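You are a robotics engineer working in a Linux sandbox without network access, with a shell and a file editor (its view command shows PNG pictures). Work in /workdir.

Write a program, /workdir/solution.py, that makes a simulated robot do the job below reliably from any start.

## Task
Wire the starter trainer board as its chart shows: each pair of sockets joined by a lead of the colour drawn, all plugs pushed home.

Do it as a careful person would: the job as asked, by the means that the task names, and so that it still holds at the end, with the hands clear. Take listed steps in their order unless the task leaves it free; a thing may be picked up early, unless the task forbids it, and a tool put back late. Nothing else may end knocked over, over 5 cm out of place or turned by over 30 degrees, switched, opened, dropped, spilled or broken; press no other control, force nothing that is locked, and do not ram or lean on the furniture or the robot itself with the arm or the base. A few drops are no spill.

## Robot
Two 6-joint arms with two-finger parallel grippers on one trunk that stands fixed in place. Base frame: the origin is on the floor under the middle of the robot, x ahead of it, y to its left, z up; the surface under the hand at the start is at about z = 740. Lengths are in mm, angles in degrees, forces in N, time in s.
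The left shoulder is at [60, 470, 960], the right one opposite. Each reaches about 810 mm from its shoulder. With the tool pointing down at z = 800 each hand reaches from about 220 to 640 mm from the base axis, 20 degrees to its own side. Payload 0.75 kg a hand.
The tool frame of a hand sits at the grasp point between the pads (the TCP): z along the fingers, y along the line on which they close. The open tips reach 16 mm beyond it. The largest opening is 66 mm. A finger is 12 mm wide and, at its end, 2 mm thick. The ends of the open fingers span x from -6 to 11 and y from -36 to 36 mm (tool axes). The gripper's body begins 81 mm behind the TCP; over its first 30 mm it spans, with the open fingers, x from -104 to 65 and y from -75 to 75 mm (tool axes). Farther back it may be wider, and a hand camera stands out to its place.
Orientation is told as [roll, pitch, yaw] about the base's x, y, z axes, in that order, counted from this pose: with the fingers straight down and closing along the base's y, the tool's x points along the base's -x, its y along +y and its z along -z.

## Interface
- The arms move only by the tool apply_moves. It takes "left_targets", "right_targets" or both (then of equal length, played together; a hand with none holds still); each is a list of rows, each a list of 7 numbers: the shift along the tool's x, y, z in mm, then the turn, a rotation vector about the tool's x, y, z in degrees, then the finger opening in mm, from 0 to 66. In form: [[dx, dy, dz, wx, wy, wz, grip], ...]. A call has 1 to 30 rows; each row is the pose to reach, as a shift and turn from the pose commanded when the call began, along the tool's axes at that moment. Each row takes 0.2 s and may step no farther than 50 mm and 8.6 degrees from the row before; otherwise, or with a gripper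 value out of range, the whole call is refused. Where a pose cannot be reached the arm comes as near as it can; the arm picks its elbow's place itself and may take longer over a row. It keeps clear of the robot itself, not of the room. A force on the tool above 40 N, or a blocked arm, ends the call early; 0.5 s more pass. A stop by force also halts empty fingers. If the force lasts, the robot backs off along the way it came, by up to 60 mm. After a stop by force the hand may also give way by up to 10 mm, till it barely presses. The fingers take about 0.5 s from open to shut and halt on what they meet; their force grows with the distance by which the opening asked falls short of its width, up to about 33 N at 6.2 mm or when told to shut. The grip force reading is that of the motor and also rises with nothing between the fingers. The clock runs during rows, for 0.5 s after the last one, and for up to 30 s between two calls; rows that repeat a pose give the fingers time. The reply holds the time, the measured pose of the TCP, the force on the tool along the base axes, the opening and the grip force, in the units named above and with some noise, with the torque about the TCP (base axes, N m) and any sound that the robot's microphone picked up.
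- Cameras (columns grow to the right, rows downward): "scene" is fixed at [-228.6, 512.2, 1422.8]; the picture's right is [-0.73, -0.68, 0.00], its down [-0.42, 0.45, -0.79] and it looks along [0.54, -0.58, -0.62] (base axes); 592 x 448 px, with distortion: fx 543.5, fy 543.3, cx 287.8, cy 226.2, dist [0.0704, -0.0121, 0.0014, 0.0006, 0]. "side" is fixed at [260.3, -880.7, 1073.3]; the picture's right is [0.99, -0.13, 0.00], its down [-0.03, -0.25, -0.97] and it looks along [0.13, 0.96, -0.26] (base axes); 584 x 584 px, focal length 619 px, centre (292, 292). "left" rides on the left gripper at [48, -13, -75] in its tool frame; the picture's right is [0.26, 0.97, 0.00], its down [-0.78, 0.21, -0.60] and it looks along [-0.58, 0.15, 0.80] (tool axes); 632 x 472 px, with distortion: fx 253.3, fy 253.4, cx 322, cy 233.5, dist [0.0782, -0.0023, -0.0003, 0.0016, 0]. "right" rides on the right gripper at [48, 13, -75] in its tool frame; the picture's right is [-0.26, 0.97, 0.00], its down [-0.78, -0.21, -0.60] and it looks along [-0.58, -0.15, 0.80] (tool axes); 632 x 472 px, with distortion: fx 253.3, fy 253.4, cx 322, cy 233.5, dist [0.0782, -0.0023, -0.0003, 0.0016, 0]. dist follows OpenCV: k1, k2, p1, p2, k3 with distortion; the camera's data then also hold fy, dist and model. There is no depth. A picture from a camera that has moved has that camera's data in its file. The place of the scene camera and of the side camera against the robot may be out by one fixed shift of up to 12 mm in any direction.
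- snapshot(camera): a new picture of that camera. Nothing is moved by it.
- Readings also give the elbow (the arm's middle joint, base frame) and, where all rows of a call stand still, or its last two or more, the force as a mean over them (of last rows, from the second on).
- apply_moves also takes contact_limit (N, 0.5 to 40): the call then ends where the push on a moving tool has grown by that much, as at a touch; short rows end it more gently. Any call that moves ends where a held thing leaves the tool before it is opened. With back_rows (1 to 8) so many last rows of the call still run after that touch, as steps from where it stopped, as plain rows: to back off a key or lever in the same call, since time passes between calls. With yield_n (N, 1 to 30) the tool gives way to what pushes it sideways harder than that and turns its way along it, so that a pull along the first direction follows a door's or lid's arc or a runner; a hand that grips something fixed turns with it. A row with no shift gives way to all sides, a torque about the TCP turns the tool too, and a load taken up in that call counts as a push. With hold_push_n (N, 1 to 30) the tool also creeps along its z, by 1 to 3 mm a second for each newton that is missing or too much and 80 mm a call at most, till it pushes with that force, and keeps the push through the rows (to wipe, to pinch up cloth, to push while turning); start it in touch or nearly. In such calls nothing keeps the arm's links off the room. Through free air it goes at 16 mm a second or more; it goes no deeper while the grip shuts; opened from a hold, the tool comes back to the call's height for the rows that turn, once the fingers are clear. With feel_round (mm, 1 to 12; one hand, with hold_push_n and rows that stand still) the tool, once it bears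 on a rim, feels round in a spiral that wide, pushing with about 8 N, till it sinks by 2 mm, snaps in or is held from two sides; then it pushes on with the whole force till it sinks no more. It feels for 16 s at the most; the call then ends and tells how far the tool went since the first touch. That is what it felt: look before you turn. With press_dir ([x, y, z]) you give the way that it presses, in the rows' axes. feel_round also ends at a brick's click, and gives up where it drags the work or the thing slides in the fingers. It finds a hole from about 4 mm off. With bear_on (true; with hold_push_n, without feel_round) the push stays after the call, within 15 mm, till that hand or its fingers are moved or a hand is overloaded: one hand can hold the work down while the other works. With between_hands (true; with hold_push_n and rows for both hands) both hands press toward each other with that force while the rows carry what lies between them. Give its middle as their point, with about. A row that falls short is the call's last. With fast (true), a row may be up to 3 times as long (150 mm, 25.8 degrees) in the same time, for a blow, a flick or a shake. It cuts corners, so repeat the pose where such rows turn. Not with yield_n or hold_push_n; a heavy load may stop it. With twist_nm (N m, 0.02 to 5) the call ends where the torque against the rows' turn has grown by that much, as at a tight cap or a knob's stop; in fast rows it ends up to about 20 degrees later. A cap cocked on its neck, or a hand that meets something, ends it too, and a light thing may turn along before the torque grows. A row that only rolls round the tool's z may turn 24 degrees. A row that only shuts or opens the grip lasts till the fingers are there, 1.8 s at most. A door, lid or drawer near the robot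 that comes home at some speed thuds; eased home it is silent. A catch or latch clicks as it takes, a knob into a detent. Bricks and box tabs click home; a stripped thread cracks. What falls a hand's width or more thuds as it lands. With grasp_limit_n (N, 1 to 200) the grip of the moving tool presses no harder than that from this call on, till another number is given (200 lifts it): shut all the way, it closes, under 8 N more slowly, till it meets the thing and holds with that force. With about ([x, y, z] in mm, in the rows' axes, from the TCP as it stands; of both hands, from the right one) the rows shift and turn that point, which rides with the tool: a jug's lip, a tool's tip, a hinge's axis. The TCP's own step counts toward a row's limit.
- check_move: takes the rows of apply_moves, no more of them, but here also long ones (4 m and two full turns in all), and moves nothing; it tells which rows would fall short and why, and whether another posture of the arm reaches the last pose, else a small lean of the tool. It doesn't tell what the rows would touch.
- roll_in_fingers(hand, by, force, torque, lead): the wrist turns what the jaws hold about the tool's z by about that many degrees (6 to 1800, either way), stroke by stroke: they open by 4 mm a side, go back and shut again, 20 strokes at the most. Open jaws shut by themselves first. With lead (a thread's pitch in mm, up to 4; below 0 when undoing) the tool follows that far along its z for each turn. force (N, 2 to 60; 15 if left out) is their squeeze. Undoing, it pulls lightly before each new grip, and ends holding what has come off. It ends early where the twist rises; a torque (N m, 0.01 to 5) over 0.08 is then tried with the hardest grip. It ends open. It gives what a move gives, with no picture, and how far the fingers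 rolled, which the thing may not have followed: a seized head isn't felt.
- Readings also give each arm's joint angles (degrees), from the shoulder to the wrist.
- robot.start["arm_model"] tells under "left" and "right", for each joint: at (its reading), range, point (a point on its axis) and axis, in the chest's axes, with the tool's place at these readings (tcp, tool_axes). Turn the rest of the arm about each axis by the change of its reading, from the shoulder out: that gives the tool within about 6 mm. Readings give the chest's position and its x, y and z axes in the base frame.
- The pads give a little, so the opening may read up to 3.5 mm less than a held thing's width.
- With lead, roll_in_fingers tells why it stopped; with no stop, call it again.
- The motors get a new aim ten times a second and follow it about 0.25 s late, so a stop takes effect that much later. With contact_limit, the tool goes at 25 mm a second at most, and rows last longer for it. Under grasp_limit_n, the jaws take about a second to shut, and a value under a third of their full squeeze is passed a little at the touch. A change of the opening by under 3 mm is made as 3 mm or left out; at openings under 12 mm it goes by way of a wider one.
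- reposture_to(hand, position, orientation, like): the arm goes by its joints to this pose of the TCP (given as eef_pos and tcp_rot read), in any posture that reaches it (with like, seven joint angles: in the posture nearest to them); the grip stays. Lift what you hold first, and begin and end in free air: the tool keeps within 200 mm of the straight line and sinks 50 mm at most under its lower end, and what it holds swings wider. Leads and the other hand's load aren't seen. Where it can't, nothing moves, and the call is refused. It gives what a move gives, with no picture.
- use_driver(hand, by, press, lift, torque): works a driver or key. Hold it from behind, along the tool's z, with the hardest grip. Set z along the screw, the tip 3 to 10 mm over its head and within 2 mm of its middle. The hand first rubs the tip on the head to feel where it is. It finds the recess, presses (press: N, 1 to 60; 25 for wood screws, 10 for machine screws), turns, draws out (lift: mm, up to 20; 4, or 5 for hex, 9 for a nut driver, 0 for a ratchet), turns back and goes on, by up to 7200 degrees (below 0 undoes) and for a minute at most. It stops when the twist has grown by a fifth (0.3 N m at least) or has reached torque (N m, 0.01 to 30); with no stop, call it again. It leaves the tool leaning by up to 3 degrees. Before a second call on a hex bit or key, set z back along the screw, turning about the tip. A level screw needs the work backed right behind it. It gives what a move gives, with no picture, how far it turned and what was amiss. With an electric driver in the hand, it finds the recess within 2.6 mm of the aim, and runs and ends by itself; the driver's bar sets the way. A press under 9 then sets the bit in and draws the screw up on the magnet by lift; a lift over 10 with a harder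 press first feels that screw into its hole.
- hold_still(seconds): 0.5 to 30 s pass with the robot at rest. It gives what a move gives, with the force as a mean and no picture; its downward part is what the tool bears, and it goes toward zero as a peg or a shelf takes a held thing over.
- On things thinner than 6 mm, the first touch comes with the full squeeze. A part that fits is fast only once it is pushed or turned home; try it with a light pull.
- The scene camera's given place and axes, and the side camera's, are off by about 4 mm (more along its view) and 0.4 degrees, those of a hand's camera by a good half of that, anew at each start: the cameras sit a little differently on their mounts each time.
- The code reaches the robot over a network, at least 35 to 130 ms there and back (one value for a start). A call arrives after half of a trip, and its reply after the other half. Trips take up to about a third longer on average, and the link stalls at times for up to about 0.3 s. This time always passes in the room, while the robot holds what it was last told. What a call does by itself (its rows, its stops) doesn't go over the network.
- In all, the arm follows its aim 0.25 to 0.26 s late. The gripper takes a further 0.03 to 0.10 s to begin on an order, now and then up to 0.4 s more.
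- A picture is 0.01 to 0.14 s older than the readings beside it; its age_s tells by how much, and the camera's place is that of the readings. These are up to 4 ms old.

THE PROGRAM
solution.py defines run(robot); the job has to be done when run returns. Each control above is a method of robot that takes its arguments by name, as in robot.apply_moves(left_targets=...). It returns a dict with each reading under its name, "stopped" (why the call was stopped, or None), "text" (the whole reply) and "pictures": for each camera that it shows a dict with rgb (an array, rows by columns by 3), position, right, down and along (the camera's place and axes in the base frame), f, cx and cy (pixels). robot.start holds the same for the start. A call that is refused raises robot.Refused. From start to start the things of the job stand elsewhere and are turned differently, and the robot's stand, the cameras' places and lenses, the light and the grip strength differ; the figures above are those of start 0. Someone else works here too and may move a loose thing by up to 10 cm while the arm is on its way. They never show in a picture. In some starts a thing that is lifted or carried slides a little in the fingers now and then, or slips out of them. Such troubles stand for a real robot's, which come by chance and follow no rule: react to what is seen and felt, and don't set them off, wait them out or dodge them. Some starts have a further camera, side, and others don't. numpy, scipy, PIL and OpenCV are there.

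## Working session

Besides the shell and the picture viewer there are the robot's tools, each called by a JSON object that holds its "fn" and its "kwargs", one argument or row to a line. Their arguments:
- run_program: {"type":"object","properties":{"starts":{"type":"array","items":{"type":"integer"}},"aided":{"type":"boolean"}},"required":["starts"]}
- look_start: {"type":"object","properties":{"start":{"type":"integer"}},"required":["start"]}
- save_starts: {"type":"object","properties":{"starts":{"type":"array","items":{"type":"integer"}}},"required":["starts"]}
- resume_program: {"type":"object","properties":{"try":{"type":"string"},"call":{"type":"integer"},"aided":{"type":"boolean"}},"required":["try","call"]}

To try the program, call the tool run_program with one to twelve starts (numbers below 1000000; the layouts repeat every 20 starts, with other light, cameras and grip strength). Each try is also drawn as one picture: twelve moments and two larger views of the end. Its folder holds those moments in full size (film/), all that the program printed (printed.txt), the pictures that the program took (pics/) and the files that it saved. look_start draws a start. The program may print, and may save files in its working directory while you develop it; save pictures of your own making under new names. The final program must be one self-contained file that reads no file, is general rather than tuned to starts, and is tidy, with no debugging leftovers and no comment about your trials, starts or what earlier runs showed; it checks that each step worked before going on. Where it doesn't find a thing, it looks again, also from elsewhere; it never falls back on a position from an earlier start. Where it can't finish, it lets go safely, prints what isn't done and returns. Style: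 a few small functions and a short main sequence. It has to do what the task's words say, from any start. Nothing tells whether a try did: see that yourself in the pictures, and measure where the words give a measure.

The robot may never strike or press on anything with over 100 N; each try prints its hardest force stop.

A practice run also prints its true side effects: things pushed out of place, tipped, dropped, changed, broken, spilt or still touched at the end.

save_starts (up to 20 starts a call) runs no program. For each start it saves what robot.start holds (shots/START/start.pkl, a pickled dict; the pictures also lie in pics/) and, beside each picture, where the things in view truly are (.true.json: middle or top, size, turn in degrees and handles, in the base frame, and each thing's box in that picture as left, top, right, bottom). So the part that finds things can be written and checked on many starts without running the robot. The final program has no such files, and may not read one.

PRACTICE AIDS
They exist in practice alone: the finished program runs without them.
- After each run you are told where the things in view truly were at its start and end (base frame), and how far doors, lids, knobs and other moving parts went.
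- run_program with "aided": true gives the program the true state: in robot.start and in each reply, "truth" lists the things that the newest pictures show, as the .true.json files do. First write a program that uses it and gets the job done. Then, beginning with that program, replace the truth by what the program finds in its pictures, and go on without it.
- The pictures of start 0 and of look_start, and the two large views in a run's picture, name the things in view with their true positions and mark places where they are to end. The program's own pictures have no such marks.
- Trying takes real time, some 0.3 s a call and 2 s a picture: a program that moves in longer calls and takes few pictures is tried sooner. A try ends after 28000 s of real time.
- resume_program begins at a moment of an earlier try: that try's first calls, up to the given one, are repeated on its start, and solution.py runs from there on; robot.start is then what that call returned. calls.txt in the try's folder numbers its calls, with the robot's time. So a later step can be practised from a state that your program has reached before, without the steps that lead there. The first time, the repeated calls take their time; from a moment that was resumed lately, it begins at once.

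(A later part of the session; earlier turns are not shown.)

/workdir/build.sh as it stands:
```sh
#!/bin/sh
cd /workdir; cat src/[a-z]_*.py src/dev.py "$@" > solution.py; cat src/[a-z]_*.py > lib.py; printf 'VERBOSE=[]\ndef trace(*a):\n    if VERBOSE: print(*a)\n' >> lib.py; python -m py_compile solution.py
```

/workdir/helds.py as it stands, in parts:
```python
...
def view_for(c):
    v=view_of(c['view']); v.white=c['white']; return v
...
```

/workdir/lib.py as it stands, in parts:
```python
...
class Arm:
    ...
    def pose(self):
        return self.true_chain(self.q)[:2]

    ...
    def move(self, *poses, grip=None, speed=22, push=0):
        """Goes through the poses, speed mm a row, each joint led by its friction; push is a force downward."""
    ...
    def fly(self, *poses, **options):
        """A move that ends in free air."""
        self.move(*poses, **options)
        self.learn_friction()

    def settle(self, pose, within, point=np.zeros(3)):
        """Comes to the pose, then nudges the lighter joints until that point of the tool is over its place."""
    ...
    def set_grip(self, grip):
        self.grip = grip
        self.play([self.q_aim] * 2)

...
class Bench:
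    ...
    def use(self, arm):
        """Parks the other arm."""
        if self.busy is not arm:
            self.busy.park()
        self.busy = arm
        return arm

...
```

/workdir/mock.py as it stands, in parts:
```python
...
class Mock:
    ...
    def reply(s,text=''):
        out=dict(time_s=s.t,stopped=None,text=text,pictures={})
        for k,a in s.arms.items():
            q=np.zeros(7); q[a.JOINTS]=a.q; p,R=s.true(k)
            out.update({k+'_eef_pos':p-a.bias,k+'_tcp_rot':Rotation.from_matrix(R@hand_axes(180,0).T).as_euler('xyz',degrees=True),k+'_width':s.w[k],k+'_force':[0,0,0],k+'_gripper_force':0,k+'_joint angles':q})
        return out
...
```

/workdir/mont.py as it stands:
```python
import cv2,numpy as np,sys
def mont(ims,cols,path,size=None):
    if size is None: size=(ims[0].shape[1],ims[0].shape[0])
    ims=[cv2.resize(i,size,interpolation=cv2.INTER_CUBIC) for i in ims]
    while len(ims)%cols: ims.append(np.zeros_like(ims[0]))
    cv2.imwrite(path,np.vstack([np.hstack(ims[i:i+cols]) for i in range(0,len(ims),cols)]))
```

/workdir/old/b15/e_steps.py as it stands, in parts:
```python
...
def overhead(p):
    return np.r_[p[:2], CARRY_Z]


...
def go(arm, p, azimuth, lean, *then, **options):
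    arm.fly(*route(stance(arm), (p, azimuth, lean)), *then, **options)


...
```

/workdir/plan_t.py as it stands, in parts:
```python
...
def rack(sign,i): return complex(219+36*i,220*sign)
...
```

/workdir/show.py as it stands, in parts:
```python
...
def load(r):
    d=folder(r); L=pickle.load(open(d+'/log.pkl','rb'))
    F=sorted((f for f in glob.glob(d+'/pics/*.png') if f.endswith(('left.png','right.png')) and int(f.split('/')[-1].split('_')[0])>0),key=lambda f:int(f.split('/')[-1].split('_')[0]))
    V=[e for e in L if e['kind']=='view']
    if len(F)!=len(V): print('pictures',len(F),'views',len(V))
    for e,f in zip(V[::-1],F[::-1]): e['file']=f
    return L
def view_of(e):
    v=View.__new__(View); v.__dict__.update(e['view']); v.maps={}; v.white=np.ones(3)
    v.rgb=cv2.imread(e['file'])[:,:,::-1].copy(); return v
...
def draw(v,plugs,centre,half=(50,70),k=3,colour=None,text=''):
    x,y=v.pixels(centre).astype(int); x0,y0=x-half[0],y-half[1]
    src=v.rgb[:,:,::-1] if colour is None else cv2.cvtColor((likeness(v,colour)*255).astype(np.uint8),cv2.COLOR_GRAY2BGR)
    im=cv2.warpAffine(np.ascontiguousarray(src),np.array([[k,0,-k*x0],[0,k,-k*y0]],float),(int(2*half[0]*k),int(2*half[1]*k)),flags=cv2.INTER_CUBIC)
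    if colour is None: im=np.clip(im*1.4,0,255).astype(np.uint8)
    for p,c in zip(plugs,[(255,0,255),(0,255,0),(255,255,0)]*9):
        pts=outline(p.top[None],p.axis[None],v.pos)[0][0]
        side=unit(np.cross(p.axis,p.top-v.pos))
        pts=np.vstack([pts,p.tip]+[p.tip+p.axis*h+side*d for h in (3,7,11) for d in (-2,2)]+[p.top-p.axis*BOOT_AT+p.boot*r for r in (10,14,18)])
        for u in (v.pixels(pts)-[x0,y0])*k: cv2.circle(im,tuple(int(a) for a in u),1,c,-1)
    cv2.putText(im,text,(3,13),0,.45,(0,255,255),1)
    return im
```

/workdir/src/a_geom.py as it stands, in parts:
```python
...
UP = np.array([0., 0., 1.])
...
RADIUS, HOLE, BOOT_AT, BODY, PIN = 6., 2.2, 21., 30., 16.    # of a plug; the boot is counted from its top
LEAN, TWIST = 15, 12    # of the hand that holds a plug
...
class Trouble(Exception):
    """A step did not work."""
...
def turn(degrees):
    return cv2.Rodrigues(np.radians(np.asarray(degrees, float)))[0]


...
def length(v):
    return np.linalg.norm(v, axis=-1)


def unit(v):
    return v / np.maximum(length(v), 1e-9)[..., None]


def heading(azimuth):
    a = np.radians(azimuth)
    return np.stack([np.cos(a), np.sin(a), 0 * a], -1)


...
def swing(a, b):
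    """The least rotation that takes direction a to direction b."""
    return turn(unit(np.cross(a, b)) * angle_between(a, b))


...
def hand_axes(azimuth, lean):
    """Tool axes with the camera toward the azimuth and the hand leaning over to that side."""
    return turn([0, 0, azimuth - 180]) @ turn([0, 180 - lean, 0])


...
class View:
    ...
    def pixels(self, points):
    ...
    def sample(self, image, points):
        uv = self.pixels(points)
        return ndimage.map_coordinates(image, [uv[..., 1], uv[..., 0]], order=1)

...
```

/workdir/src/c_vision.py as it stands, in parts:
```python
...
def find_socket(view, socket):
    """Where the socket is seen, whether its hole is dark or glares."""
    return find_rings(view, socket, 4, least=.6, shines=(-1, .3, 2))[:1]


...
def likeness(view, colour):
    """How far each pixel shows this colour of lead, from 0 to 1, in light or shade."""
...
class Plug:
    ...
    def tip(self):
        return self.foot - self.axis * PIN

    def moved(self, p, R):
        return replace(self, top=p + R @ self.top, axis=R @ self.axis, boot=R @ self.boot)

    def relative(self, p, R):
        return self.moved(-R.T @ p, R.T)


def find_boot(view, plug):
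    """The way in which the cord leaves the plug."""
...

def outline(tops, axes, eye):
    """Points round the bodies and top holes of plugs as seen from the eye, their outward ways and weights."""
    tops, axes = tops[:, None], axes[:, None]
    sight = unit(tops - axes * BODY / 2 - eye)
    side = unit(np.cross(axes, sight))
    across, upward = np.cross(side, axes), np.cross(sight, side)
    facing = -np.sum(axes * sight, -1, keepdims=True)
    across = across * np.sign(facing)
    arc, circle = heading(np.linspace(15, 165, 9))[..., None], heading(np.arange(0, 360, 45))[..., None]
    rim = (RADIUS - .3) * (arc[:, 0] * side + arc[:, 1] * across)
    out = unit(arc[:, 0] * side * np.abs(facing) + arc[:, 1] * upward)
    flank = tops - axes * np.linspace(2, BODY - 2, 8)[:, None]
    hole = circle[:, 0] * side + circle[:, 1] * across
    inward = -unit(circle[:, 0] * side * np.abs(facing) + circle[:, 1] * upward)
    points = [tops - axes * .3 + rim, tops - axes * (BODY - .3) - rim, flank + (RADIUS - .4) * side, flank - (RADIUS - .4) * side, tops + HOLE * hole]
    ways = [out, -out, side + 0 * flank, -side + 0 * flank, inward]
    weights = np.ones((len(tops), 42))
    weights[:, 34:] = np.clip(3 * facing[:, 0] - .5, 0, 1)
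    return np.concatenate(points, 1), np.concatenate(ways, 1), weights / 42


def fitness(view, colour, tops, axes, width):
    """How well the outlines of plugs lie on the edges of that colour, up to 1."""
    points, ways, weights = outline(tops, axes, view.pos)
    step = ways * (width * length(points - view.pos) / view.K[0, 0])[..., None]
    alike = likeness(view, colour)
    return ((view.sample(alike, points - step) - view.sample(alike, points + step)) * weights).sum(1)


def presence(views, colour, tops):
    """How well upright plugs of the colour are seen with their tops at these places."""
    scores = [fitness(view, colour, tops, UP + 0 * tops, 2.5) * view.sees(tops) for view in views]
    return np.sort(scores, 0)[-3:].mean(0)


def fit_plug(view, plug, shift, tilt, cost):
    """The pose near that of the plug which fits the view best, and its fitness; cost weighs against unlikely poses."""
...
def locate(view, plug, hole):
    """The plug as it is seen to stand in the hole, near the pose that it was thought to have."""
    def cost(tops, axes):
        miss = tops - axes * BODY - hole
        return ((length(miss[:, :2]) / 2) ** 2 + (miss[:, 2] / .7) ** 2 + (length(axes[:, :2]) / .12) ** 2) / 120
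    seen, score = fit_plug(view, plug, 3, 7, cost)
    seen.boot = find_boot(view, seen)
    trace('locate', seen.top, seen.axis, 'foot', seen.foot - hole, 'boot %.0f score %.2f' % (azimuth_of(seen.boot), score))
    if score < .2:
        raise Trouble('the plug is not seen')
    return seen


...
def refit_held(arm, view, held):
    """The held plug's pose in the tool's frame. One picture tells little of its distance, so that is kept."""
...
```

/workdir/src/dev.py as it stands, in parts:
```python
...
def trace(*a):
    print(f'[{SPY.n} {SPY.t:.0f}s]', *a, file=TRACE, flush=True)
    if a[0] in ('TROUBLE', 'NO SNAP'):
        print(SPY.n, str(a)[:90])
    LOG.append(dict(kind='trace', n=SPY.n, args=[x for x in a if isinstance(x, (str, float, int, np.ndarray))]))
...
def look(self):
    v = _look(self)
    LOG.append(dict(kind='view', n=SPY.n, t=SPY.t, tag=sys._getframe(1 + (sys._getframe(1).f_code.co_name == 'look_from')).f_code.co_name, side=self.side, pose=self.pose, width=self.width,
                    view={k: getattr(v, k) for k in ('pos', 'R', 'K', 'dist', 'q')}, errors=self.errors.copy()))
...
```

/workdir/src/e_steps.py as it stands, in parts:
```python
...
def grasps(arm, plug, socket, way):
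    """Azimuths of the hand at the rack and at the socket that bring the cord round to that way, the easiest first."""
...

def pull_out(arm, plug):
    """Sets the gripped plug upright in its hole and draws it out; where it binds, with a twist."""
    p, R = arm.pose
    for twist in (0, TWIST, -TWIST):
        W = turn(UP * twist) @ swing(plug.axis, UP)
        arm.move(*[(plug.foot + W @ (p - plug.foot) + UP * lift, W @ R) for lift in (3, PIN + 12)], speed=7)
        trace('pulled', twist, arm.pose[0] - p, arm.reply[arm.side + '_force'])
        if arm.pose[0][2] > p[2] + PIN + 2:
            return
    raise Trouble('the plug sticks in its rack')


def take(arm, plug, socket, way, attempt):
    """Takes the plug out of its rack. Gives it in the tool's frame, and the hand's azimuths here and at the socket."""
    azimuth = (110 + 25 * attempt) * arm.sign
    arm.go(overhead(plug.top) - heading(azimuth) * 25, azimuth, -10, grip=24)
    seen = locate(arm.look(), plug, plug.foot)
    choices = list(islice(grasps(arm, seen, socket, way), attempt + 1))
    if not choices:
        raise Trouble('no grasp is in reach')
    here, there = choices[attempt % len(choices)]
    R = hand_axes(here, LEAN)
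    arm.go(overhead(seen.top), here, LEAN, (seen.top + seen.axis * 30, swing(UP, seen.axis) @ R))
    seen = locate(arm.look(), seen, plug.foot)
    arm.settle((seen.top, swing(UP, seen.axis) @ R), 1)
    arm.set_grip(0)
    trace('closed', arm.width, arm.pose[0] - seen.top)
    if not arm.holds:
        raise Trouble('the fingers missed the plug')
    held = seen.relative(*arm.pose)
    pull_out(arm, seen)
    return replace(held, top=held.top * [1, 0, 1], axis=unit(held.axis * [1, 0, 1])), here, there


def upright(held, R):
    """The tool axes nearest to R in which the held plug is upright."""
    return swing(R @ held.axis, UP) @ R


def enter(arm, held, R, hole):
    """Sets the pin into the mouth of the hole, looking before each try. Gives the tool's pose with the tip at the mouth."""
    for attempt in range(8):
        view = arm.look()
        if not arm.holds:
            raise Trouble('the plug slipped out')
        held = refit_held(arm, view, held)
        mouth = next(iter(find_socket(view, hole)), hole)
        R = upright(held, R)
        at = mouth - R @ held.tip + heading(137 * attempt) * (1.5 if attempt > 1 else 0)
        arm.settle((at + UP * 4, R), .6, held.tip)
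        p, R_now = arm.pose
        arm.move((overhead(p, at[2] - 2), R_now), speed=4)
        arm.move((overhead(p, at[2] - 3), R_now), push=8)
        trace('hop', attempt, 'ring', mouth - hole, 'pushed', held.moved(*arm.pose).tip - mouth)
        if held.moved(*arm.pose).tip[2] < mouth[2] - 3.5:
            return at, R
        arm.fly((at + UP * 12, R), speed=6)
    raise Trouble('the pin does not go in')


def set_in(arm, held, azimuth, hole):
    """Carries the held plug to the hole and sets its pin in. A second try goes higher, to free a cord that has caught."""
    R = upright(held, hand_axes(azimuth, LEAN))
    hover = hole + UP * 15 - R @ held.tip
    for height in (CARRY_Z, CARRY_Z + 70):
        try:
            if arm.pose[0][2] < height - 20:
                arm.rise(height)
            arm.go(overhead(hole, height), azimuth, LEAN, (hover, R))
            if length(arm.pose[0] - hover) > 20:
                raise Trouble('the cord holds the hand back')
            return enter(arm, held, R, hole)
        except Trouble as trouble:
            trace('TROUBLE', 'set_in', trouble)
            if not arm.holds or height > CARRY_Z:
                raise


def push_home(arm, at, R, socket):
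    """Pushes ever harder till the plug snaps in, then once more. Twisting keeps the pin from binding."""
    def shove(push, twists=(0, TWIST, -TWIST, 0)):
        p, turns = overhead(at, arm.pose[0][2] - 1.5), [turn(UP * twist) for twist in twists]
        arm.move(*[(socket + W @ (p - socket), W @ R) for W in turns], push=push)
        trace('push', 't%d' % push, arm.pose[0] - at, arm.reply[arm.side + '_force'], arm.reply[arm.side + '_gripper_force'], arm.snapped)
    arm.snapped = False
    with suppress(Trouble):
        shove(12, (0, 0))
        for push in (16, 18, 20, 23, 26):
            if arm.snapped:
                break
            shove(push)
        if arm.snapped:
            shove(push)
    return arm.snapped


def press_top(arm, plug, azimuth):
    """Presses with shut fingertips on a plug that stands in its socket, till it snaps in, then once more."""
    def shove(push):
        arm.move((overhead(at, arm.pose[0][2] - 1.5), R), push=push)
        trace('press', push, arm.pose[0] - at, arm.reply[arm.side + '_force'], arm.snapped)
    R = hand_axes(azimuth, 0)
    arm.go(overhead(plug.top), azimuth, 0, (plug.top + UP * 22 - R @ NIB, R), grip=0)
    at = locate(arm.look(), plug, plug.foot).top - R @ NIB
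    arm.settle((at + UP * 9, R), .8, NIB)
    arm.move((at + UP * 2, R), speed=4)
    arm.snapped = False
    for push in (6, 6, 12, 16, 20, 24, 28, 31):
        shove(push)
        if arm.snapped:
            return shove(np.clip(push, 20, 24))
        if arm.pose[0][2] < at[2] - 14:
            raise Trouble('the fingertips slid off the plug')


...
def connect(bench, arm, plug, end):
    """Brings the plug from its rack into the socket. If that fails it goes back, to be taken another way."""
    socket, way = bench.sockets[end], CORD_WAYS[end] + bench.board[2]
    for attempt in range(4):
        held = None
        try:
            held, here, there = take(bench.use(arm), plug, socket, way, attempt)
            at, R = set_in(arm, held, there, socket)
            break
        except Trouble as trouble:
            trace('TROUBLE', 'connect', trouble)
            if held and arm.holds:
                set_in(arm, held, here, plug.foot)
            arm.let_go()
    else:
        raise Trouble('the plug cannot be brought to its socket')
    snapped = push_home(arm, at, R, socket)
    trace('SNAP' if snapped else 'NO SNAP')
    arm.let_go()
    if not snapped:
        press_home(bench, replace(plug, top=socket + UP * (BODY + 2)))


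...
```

View /workdir/v/a.png

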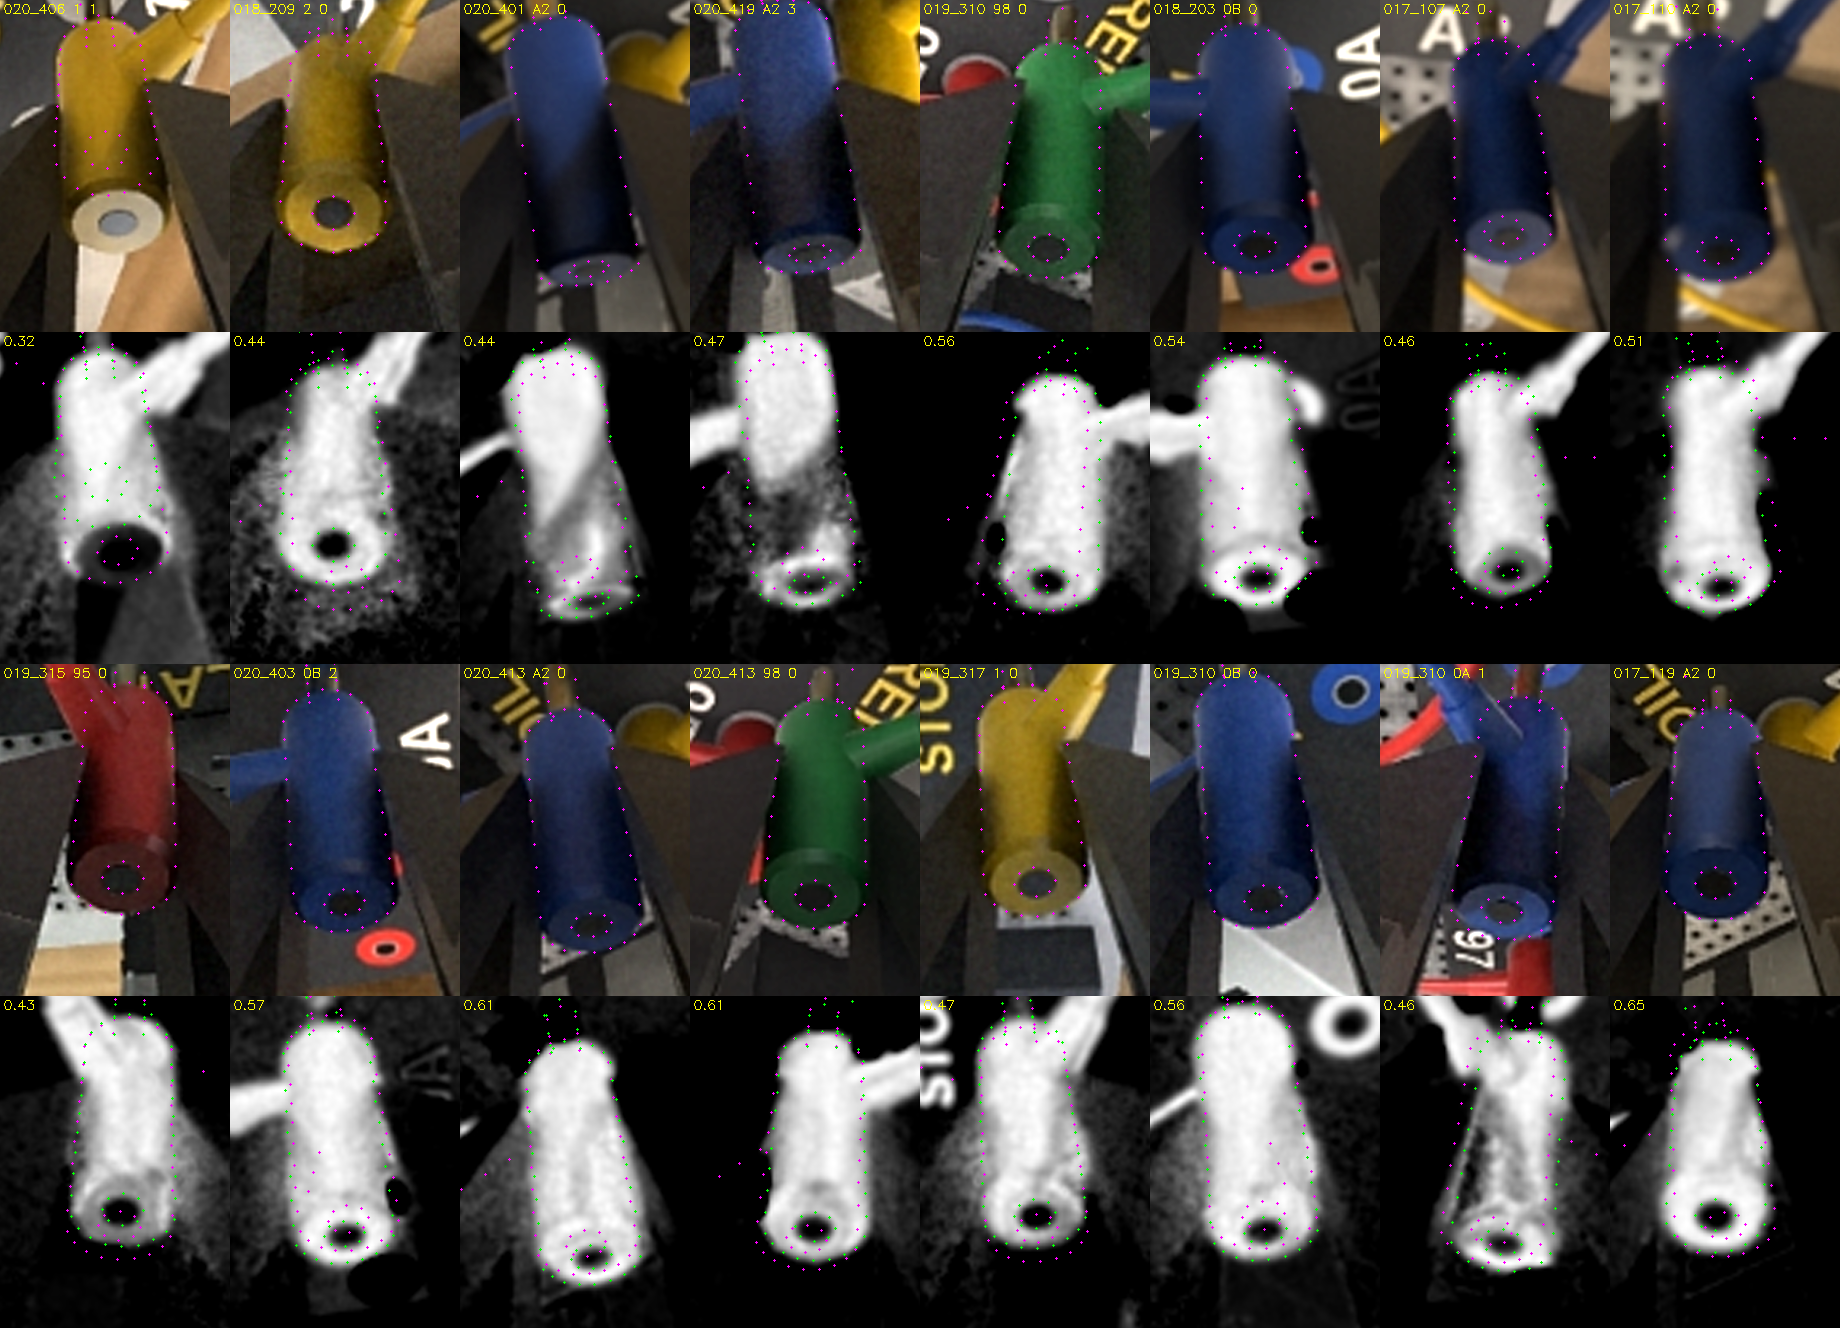

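```bash
cd /workdir && python - <<'EOF'
s = open('src/c_vision.py').read()
a, b = s.index("def outline("), s.index("def presence(")
s = s[:a] + '''def outline(tops, axes, eye):
    """Parts of the outlines of plugs as seen from the eye, each as points and their outward ways."""
    tops, axes = tops[:, None], axes[:, None]
    sight = unit(tops - axes * BODY / 2 - eye)
    side = unit(np.cross(axes, sight))
    facing = -np.sum(axes * sight, -1, keepdims=True)
    across, upward = np.cross(side, axes) * np.sign(facing), np.cross(sight, side)

    def arc(centre, radius, angles):
        cos, sin, _ = heading(angles).T[..., None]
        return centre + radius * (cos * side + sin * across), unit(cos * side * np.abs(facing) + sin * upward)
    flank, half = tops - axes * np.linspace(2, BODY - 2, 8)[:, None], np.linspace(15, 165, 9)
    hole, outward = arc(tops, HOLE, np.arange(0, 360, 45))
    return {'left': (flank - (RADIUS - .4) * side, -side), 'right': (flank + (RADIUS - .4) * side, side),
            'foot': arc(tops - axes * (BODY - .3), RADIUS - .3, half + 180), 'rim': arc(tops - axes * .3, RADIUS - .3, half),
            'hole': (hole, -outward), 'glare': arc(tops, .7 - RADIUS, half)}


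def fitness(view, colour, tops, axes, width):
    """How well the outlines of plugs lie on the edges of that colour, up to 1. A top that glares has no colour."""
    alike, edge = likeness(view, colour), {}
    for part, (points, ways) in outline(tops, axes, view.pos).items():
        step = ways * (width * length(points - view.pos) / view.K[0, 0])[..., None]
        edge[part] = (view.sample(alike, points - step) - view.sample(alike, points + step)).sum(1) / 42
    facing = np.sum(axes * unit(view.pos - tops + axes * BODY / 2), 1)
    top = np.maximum(edge['rim'] + edge['hole'] * np.clip(3 * facing - .5, 0, 1), edge['glare'])
    return edge['left'] + edge['right'] + edge['foot'] + top


''' + s[b:]
open('src/c_vision.py', 'w').write(s)
s=open('show.py').read()
s=s.replace("pts=outline(p.top[None],p.axis[None],v.pos)[0][0]","pts=np.vstack([q[0][0] for k,q in outline(p.top[None],p.axis[None],v.pos).items() if k!='glare'])")
open('show.py','w').write(s)
EOF
./build.sh; cat > glare_t.py <<'EOF'
from helds import *
import types
C=pickle.load(open('helds.pkl','rb'))
def refit(v,pose,held,sig):
    p,R=pose; plug=held.moved(p,R); distance=length(plug.top-v.pos)
    def cost(tops,axes):
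        return (((tops-p)@R[:,1])**2+(axes@R[:,1]/.03)**2+((length(tops-v.pos)-distance)/.3)**2+(length(tops-plug.top)/sig)**2)/120
    q,s=fit_plug(v,plug,2,7,cost); return q.relative(p,R),s
def paint(c):
    v=view_for(c); P=c['new'].moved(*c['view']['pose']); a=unit(np.cross(P.axis,[1,0,0])); b=np.cross(P.axis,a)
    h=heading(np.arange(0,360,10.)); poly=v.pixels(P.top+5.3*(h[:,:1]*a+h[:,1:2]*b))
    cv2.fillPoly(v.rgb,[(poly*16).round().astype(np.int32)],tuple((140*v.white).tolist()),cv2.LINE_AA,4); return v
if __name__=='__main__':
    dt=np.array([length(c['new'].tip-c['first'].tip) for c in C]); sc=np.array([c['score'] for c in C])
    idx=sorted(set(np.argsort(-dt)[:40])|set(np.argsort(sc)[:30])|set(range(0,len(C),12)))
    for sig in (99,3,2):
        for glare in (0,1):
            D=[];G=[]
            for i in idx:
                c=C[i]; bad=c['run']=='020_406' and c['name']=='1'
                if bad and glare: continue
                q,s=refit(paint(c) if glare else view_for(c),c['view']['pose'],c['first'] if bad else c['before'],sig)
                if bad: print('406',q.top,q.tip,'%.2f'%s,'first',c['first'].top,c['first'].tip); continue
                D.append(length(q.tip-c['new'].tip)); G.append(f"{c['run']}:{c['name']}:{c['k']}")
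            D=np.array(D); print(sig,glare,len(D),np.percentile(D,[50,90,97,100]),[(G[i],round(D[i],1).item()) for i in np.argsort(-D)[:4]],flush=True)
EOF
timeout 570 python glare_t.py
```

```text
406 [-0.47  0.09  0.75] [12.36 -0.41 44.92] 0.34 first [ 0.2  -0.    1.12] [12.14 -0.   45.55]
406 [-0.52  0.01  0.68] [12.64 -0.29 44.75] 0.37 first [ 0.2  -0.    1.12] [12.14 -0.   45.55]
99 0 119 [0.01 0.04 0.09 0.78] [('018_202:1:0', 0.8), ('020_413:4:0', 0.7), ('017_110:4:0', 0.4), ('018_205:98:0', 0.1)]
99 1 119 [ 0.36  0.51  0.98 10.74] [('020_401:A2:0', 10.7), ('019_310:4:0', 2.4), ('017_110:4:0', 1.5), ('019_316:4:0', 1.0)]
406 [-0.46  0.09  0.74] [12.37 -0.41 44.92] 0.34 first [ 0.2  -0.    1.12] [12.14 -0.   45.55]
406 [-0.52  0.01  0.68] [12.64 -0.3  44.76] 0.37 first [ 0.2  -0.    1.12] [12.14 -0.   45.55]
3 0 119 [0.01 0.05 0.09 0.76] [('018_202:1:0', 0.8), ('017_110:4:0', 0.5), ('017_110:4:1', 0.2), ('017_116:A2:0', 0.1)]
3 1 119 [ 0.36  0.51  0.97 10.35] [('020_401:A2:0', 10.3), ('019_310:4:0', 2.4), ('017_110:4:0', 1.6), ('019_316:4:0', 1.0)]
406 [-0.47  0.09  0.75] [12.37 -0.41 44.92] 0.34 first [ 0.2  -0.    1.12] [12.14 -0.   45.55]
406 [-0.52  0.01  0.69] [12.64 -0.3  44.76] 0.37 first [ 0.2  -0.    1.12] [12.14 -0.   45.55]
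2 0 119 [0.02 0.06 0.12 0.75] [('018_202:1:0', 0.8), ('020_403:0B:0', 0.2), ('018_205:98:0', 0.1), ('020_401:A2:0', 0.1)]
2 1 119 [ 0.36  0.52  0.93 10.31] [('020_401:A2:0', 10.3), ('019_310:4:0', 2.4), ('017_110:4:0', 1.6), ('020_413:4:0', 1.0)]
```

```bash
cd /workdir && python - <<'EOF'
from show import *
import glob,collections
out=collections.defaultdict(list); drift=[]
for d in sorted(glob.glob('runs/020_*/log.pkl')):
    L=pickle.load(open(d,'rb'))
    for i,e in enumerate(L):
        if e['kind']!='trace': continue
        a=e['args']
        if a[0]=='====': name=a[1]
        if a[0]=='pulled' and a[1]==0:
            mv=L[i-1]; out[name].append([*a[2],*mv['force'],mv['q'][3],mv['q'][4]])
            if name=='A2': print(d[5:17],a[2],mv['force'],mv['q'],[x['args'][2] for x in L[i-12:i] if x['kind']=='trace' and x['args'][0] in ('locate','closed')])
for k,v in out.items(): v=np.array(v); print(k,v.mean(0),'min z',v[:,2].min().round(1))
for d in sorted(glob.glob('runs/0[12][7890]_*/log.pkl'))[-40:]:
    L=pickle.load(open(d,'rb'))
    drift+=[(length(e['args'][2][:2]),e['args'][2][2],int(e['args'][1][1:]),d[5:17]) for e in L if e['kind']=='trace' and e['args'][0]=='push' and e['args'][1][0]=='t']
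print(sorted([(round(float(a),1),round(float(b),1),c,d) for a,b,c,d in drift])[-12:])
EOF
```

```text
020_start314 [ 0.8  -2.24 18.68] [9.3, -0.5, -18.1] [ 27.04  26.78 103.92  19.24  41.01 -58.47] [array([-0.02, -0.01,  1.  ]), array([ 0.05, -0.12,  0.99]), array([0.16, 0.81, 0.06])]
020_start316 [ 0.71 -2.04 18.81] [8.9, -1.2, -18.6] [ 27.47  26.35 104.88  18.53  39.39 -58.2 ] [array([ 0.07, -0.14,  0.99]), array([-0.2 , -0.24, -1.1 ])]
020_start400 [ 0.59 -1.76 18.05] [10.7, -0.2, -18.5] [ 28.61  27.51 103.63  14.74  40.7  -59.89] [array([ 0.07, -0.12,  0.99]), array([-0.73,  0.07, -0.64])]
020_start401 [-0.97 -3.59 16.97] [10.8, -0.1, -18.1] [ 28.78  27.01 104.83  15.46  38.74 -53.2 ] [array([-0.  , -0.05,  1.  ]), array([ 0.06, -0.13,  0.99]), array([-0.14,  0.14, -1.63])]
020_start403 [-2.04  1.06 26.99] [0.1, 0.0, -6.5] [ 27.78  29.65  98.2   18.65  50.46 -94.71] [array([-0.03, -0.03,  1.  ]), array([ 0.15, -0.92, -1.6 ])]
020_start405 [-0.29  2.88 26.87] [0.5, -0.4, -6.6] [ 38.7   34.29  89.04 -14.05  64.2  115.92] [array([-0.04, -0.05,  1.  ]), array([-0.02, -0.06,  1.  ]), array([-0.33,  0.26, -2.18])]
020_start406 [-0.64  2.28 22.76] [0.3, -1.5, -7.2] [ 40.51  34.16  90.32 -16.28  60.99 117.91] [array([-0.04, -0.07,  1.  ]), array([-0.01, -0.07,  1.  ]), array([-0.42,  0.61, -1.25])]
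020_start407 [-1.11  2.4  24.18] [-0.8, 0.2, -6.9] [ 39.66  32.11  91.92 -12.36  60.1  114.08] [array([-0.01, -0.05,  1.  ]), array([-0.12, -0.12,  0.24])]
020_start408 [ 0.15  3.26 26.01] [-0.4, -1.4, -6.5] [ 38.85  34.64  87.79 -13.84  65.91 121.02] [array([-0.03, -0.06,  1.  ]), array([-0.52, -0.78,  1.53])]
020_start409 [ 0.44 -1.88 18.53] [10.1, -0.6, -19.6] [ 29.2   25.94 105.12  15.48  38.04 -54.31] [array([-0.04, -0.01,  1.  ]), array([ 0.05, -0.11,  0.99]), array([0.19, 0.38, 1.61])]
020_start413 [-3.65  5.14 27.85] [0.4, -0.3, -7.4] [ 27.36  26.3  103.5   19.95  42.76 -53.96] [array([-0.69, -2.33, -1.66])]
020_start419 [-0.1  -1.84 17.54] [8.7, -1.6, -18.9] [ 28.95  27.22 104.3   15.31  39.14 -58.  ] [array([-0.  , -0.05,  1.  ]), array([ 0.07, -0.14,  0.99]), array([-0.11,  0.58, -0.64])]
1 [ 0.61  1.15 29.15 -0.52 -0.51 -8.03 23.48 40.88] min z 28.5
96 [-2.11 -1.35 29.17 -0.65 -0.73 -8.8  21.17 26.83] min z 24.7
4 [-0.08  1.24 29.01 -0.69 -0.85 -8.32 -2.56 23.46] min z 26.2
A1 [-0.63  0.75 27.53 -0.95 -0.77 -7.91 22.4  34.37] min z 24.4
0B [ 0.25 -0.45 24.52 -0.83 -0.17 -7.27 -1.55 37.07] min z 21.8
A2 [ -0.51   0.31  21.94   4.88  -0.63 -12.74   6.74  48.45] min z 17.0
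3 [-0.24  0.65 29.09 -0.31 -1.23 -8.03  3.05 27.57] min z 27.7
2 [-1.2   0.92 28.16  0.   -0.46 -7.32 13.88 33.15] min z 26.0
97 [ 0.81 -0.05 28.37 -1.24  0.56 -8.5  21.6  42.61] min z 26.9
+A [  2.84   2.94  28.99  -0.56   1.33  -8.47 -20.94  26.89] min z 26.5
95 [-0.14 -0.12 28.34 -1.29  0.21 -7.64 20.62 46.02] min z 26.1
+B [-2.28 -2.71 28.68 -0.83  1.03 -8.02 18.62 31.35] min z 26.5
X2 [ 1.93 -0.55 29.12 -1.31  0.36 -7.64  1.63 28.16] min z 28.0
0A [-0.74 -1.2  27.93 -0.53  1.01 -7.33 16.97 37.23] min z 26.4
X1 [ 1.7   0.34 27.98 -1.07  0.59 -7.47  2.84 34.09] min z 26.3
98 [ -0.67  -2.07  26.23  -0.53   0.85  -7.02 -17.93  52.21] min z 24.9
[(4.2, -22.6, 26, '018_start203'), (4.3, -26.3, 26, '019_start311'), (4.3, -20.5, 26, '017_start114'), (4.4, -28.3, 26, '020_start409'), (4.4, -25.4, 26, '020_start413'), (4.5, -27.9, 26, '020_start413'), (4.7, -26.4, 18, '020_start406'), (4.9, -28.2, 26, '017_start114'), (5.3, -27.1, 26, '018_start213'), (6.3, -25.0, 23, '019_start310'), (7.2, -33.3, 20, '020_start406'), (9.4, -22.9, 16, '020_start406')]
```

```bash
cd /workdir && python - <<'EOF'
from show import *
ims=[]
for s in (314,400,401,409,403,413,405,406):
    L=load(f'20_{s}')
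    k=[i for i,e in enumerate(L) if e['kind']=='trace' and e['args'][:2]==['====','A2']][0]
    V=[e for e in L[k:] if e['kind']=='view'][:2]
    col=[]
    for e,half,z in zip(V,((75,55),(100,73)),(3,2.25)):
        v=view_of(e); col.append(draw(v,[],np.array([462,-215,765.]),half,z,text=f'{s} {e["n"]}')[:328,:450])
    ims.append(np.vstack(col))
mont(ims,4,'v/a.png')
EOF
grep -h -A3 "==== A2" runs/020_*/trace.txt | grep "locate\|offset" | cut -c1-130 | awk '/locate/{b=$(NF-2)} /offset/{print b, $NF}' | tr '\n' ';'
```

```text
-15 90;-15 90;-18 90;-18 90;18 90;66 -45;63 -45;66 -45;63 -45;-18 90;-18 90;-18 90;
```

View /workdir/v/a.png

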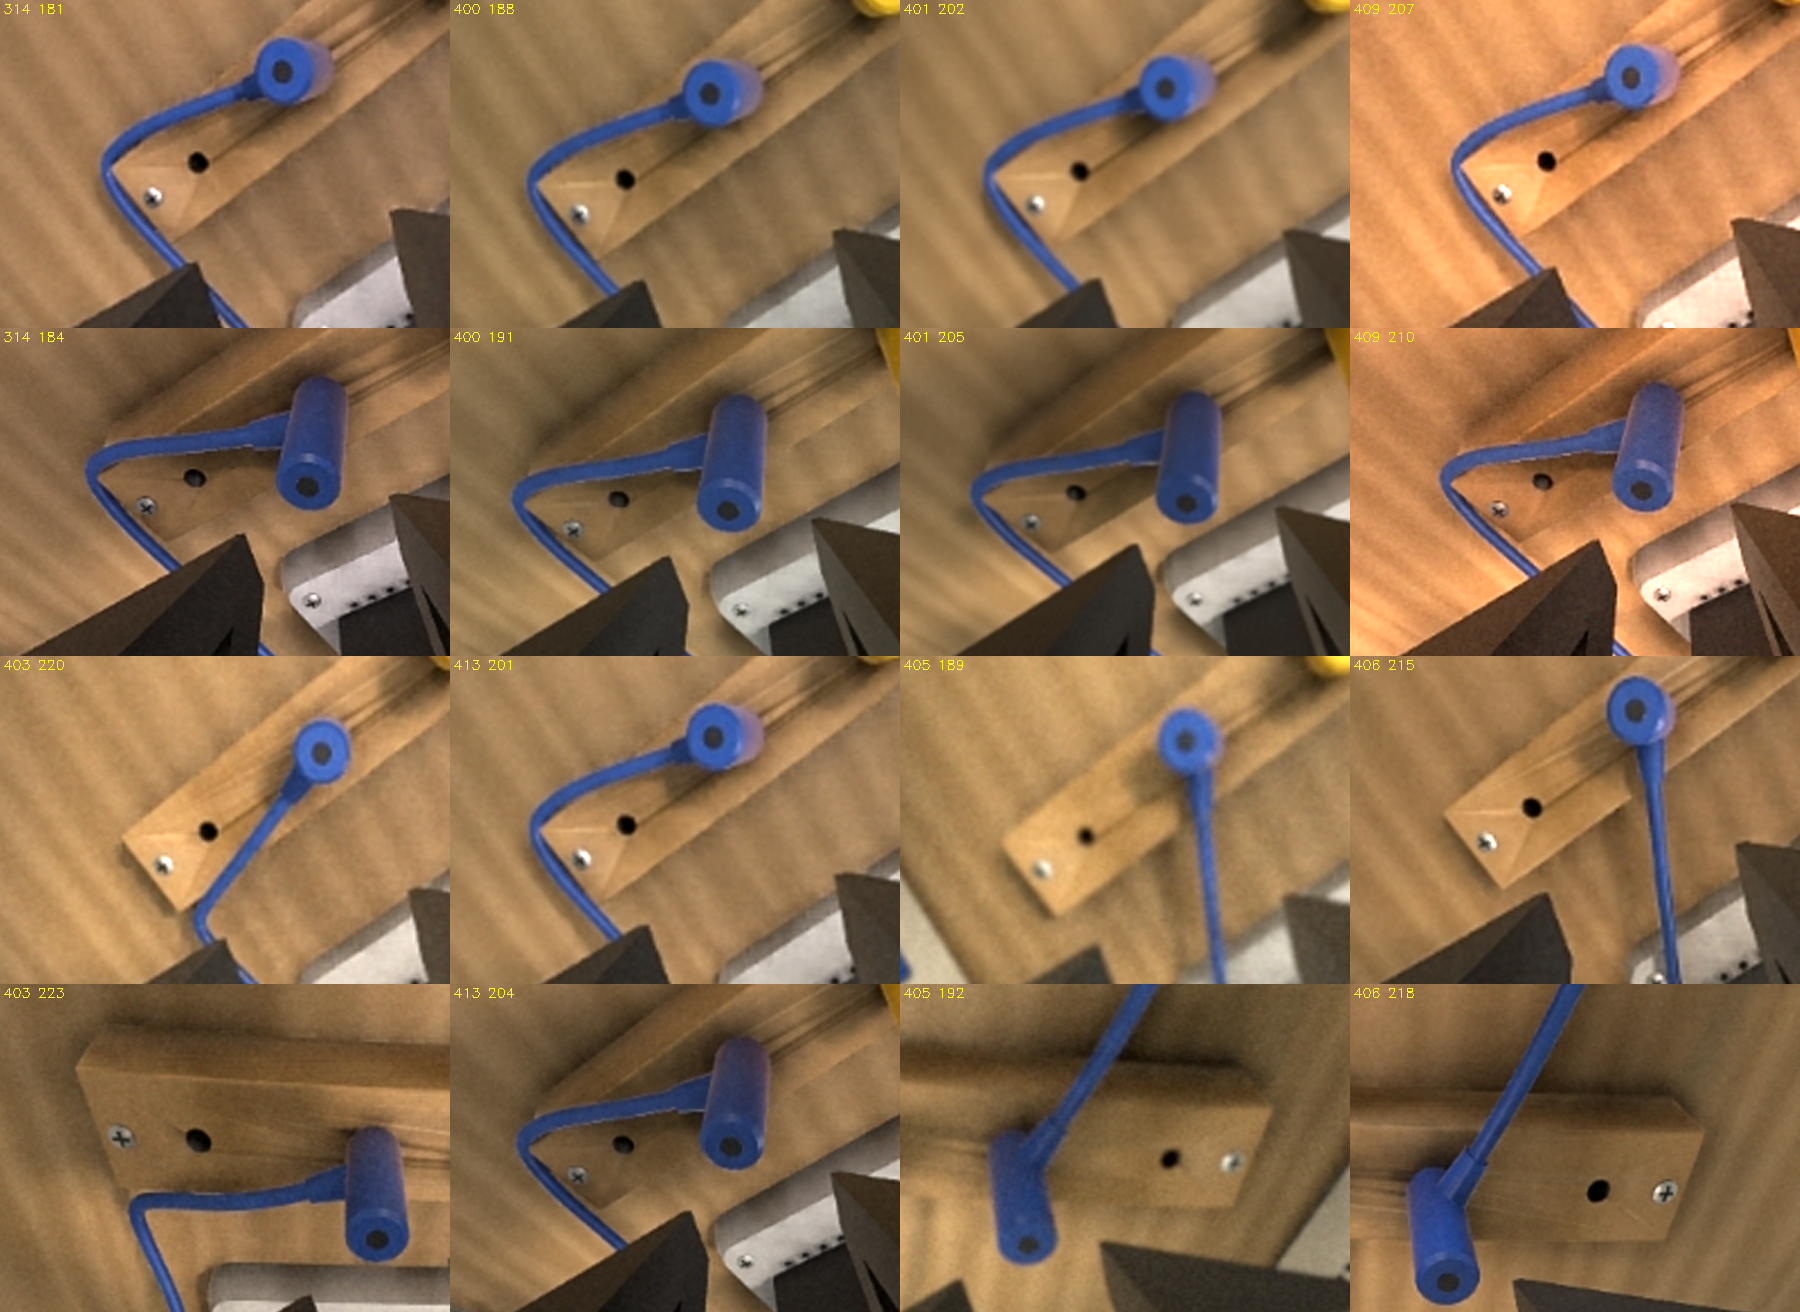

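```bash
cd /workdir && python - <<'EOF'
from show import *
import glob,collections
out=collections.defaultdict(list)
for d in sorted(glob.glob('runs/01[789]_*/log.pkl')+glob.glob('runs/020_*/log.pkl')):
    L=pickle.load(open(d,'rb'))
    for e in L:
        if e['kind']=='trace' and e['args'][0]=='push' and e['args'][1][0]=='t' and not e['args'][-1]: out[e['args'][1]].append((length(e['args'][2][:2]),e['args'][2][2]))
for k,v in out.items(): v=np.array(v); print(k,len(v),np.sort(v[:,0])[-4:],np.sort(v[:,1])[:4],np.sort(v[:,1])[-6:])
EOF
python - <<'EOF'
def sub(path, old, new):
    s = open(path).read()
    assert s.count(old) == 1, (path, old, s.count(old))
    open(path, 'w').write(s.replace(old, new))
import os; os.chdir('/workdir')
sub('src/c_vision.py', "    seen.boot = find_boot(view, seen)\n", "")
s = open('src/e_steps.py').read()
a, b = s.index("def pull_out("), s.index("def upright(")
s = s[:a] + '''def take(arm, plug, socket, way, attempt):
    """Grips the plug in its rack. Gives it as seen, and the hand's azimuths here and at the socket."""
    azimuth = (110 + 25 * attempt) * arm.sign
    arm.go(overhead(plug.top) - heading(azimuth) * 25, azimuth, -10, grip=24)
    view = arm.look()
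    seen = locate(view, plug, plug.foot)
    seen.boot = find_boot(view, seen)
    choices = list(islice(grasps(arm, seen, socket, way), attempt + 1))
    if not choices:
        raise Trouble('no grasp is in reach')
    here, there = choices[attempt % len(choices)]
    R = hand_axes(here, LEAN)
    arm.go(overhead(seen.top), here, LEAN, (seen.top + seen.axis * 30, swing(UP, seen.axis) @ R))
    seen = locate(arm.look(), seen, plug.foot)
    arm.settle((seen.top, swing(UP, seen.axis) @ R), 1)
    arm.set_grip(0)
    trace('closed', arm.width, arm.pose[0] - seen.top)
    if not arm.holds:
        raise Trouble('the fingers missed the plug')
    return seen, here, there


def in_fingers(arm, plug):
    """The plug just gripped, in the tool's frame."""
    held = plug.relative(*arm.pose)
    return replace(held, top=held.top * [1, 0, 1], axis=unit(held.axis * [1, 0, 1]))


def pull_out(arm, plug):
    """Draws the plug out and a little toward its cord, which frees a cord that is hooked round the rack."""
    p, R = arm.pose
    arm.move((p + plug.axis * (PIN + 2), R), (p + plug.axis * (PIN + 14) + plug.boot * 22, R), speed=7)
    trace('pulled', 0, arm.pose[0] - p, arm.reply[arm.side + '_force'])


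''' + s[b:]
a, b = s.index("def enter("), s.index("def set_in(")
s = s[:a] + '''def sinks(arm, held, at, mouth):
    """Lowers the pin onto the mouth of a hole; whether it goes in under a light push and under a firmer one."""
    p, R = arm.pose
    arm.move((overhead(p, at[2] - 2), R), speed=4)
    arm.move((overhead(p, at[2] - 3), R), push=8)
    trace('hop', 0, 'ring', 0, 'pushed', held.moved(*arm.pose).tip - mouth)
    if held.moved(*arm.pose).tip[2] > mouth[2] - 3.5:
        return False
    arm.move(*[(overhead(at, arm.pose[0][2] - 1.5), R)] * 2, push=12)
    trace('push', 't12', arm.pose[0] - at, arm.reply[arm.side + '_force'], arm.reply[arm.side + '_gripper_force'], arm.snapped)
    return held.moved(*arm.pose).tip[2] < mouth[2] - 6


def enter(arm, held, R, hole):
    """Sets the pin into the hole, looking before each try. Gives the tool's pose with the tip at the hole's mouth."""
    for attempt in range(8):
        view = arm.look()
        if not arm.holds:
            raise Trouble('the plug slipped out')
        held = refit_held(arm, view, held)
        mouth = next(iter(find_socket(view, hole)), hole)
        trace('ring', mouth - hole)
        R = upright(held, R)
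        at = mouth - R @ held.tip + heading(137 * attempt) * (1.5 if attempt > 1 else 0)
        arm.settle((at + UP * 4, R), .6, held.tip)
        arm.snapped = False
        if sinks(arm, held, at, mouth) or arm.snapped:
            return at, R
        arm.fly((at + UP * 12, R), speed=6)
    raise Trouble('the pin does not go in')


''' + s[b:]
a, b = s.index("def push_home("), s.index("def press_top(")
s = s[:a] + '''def push_home(arm, at, R, socket):
    """Pushes ever harder till the plug snaps in, then once more. Twisting keeps the pin from binding."""
    for push in (16, 18, 20, 23, 26, 26):
        was_in, p = arm.snapped, overhead(at, arm.pose[0][2] - 1.5)
        if not was_in and p[2] < at[2] - PIN - 6:
            break
        turns = [turn(UP * twist) for twist in (0, TWIST, -TWIST, 0)]
        with suppress(Trouble):
            arm.move(*[(socket + W @ (p - socket), W @ R) for W in turns], push=push)
        trace('push', 't%d' % push, arm.pose[0] - at, arm.reply[arm.side + '_force'], arm.reply[arm.side + '_gripper_force'], arm.snapped)
        if was_in:
            break
        if not arm.snapped and length((arm.pose[0] - at)[:2]) > 7:
            raise Trouble('the pin slid off the socket')
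    return arm.snapped


''' + s[b:]
open('src/e_steps.py', 'w').write(s)
sub('src/e_steps.py', """            held, here, there = take(bench.use(arm), plug, socket, way, attempt)
            at, R = set_in(arm, held, there, socket)
            break
""", """            seen, here, there = take(bench.use(arm), plug, socket, way, attempt)
            held = in_fingers(arm, seen)
            pull_out(arm, seen)
            at, R = set_in(arm, held, there, socket)
            snapped = push_home(arm, at, R, socket)
            break
""")
sub('src/e_steps.py', """    snapped = push_home(arm, at, R, socket)
    trace('SNAP'""", """    trace('SNAP'""")
EOF
cat stats.py
```

```text
t12 615 [2.91 2.93 2.95 3.22] [-15.07 -14.27 -14.14 -14.14] [-7.19 -7.1  -7.   -6.96 -6.76 -6.32]
t16 394 [2.49 2.5  2.51 9.44] [-22.91 -15.74 -15.54 -15.47] [-10.74 -10.71 -10.44 -10.33  -9.57  -8.49]
t18 156 [2.28 2.33 2.82 4.65] [-26.42 -18.45 -17.69 -17.26] [-12.52 -12.3  -12.28 -12.21 -10.97  -9.61]
t20 66 [2.12 2.31 3.48 7.19] [-33.29 -19.2  -19.01 -18.54] [-13.57 -13.52 -13.43 -13.28 -12.67 -10.81]
t23 26 [2.65 2.86 3.29 3.84] [-22.12 -21.54 -21.07 -20.3 ] [-15.35 -14.94 -14.63 -14.5  -14.13 -11.92]
t26 11 [2.03 2.29 2.47 3.45] [-20.11 -18.24 -18.03 -17.67] [-17.24 -16.54 -16.09 -15.91 -15.89 -13.91]
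import re,glob,collections,sys
T=collections.defaultdict(list); F=sorted(f for r in sys.argv[1:] for f in glob.glob(f'runs/{int(r):03d}_*/trace.txt'))
F=[f for f in F if '====' in open(f).read()]
for f in F:
    cur=None
    for l in open(f):
        m=re.search(r'==== (\S+)',l)
        if m: cur=[0,'',None]; T[m[1]].append(cur)
        elif cur:
            if ' hop ' in l: cur[0]+=1
            if ' push ' in l and l.strip().endswith('True') and not cur[1].strip('T'): cur[1]+=re.search(r't(\d+)',l.split('push')[1])[1]
            if ' press ' in l and l.strip().endswith('True') and 'p' not in cur[1]: cur[1]+='p'+l.split('press ')[1].split()[0]
            if 'offset' in l: cur[2]=l.split('offset ')[1].split()[0]
            if 'TROUBLE' in l: cur[1]+='T'
            if 'NO SNAP' in l: cur[1]+='X'
print('   ',' '.join(f.split('start')[1].split('/')[0].ljust(11) for f in F))
for k,v in T.items(): print(k.ljust(3),' '.join(f'{a}/{b}/{c}'.ljust(11) for a,b,c in v))
for f in F:
    for l in open(f):
        if '] check [' in l: print(f[5:17],re.sub(r'np.float64|[()]','',l.split('check')[1]).strip())
```

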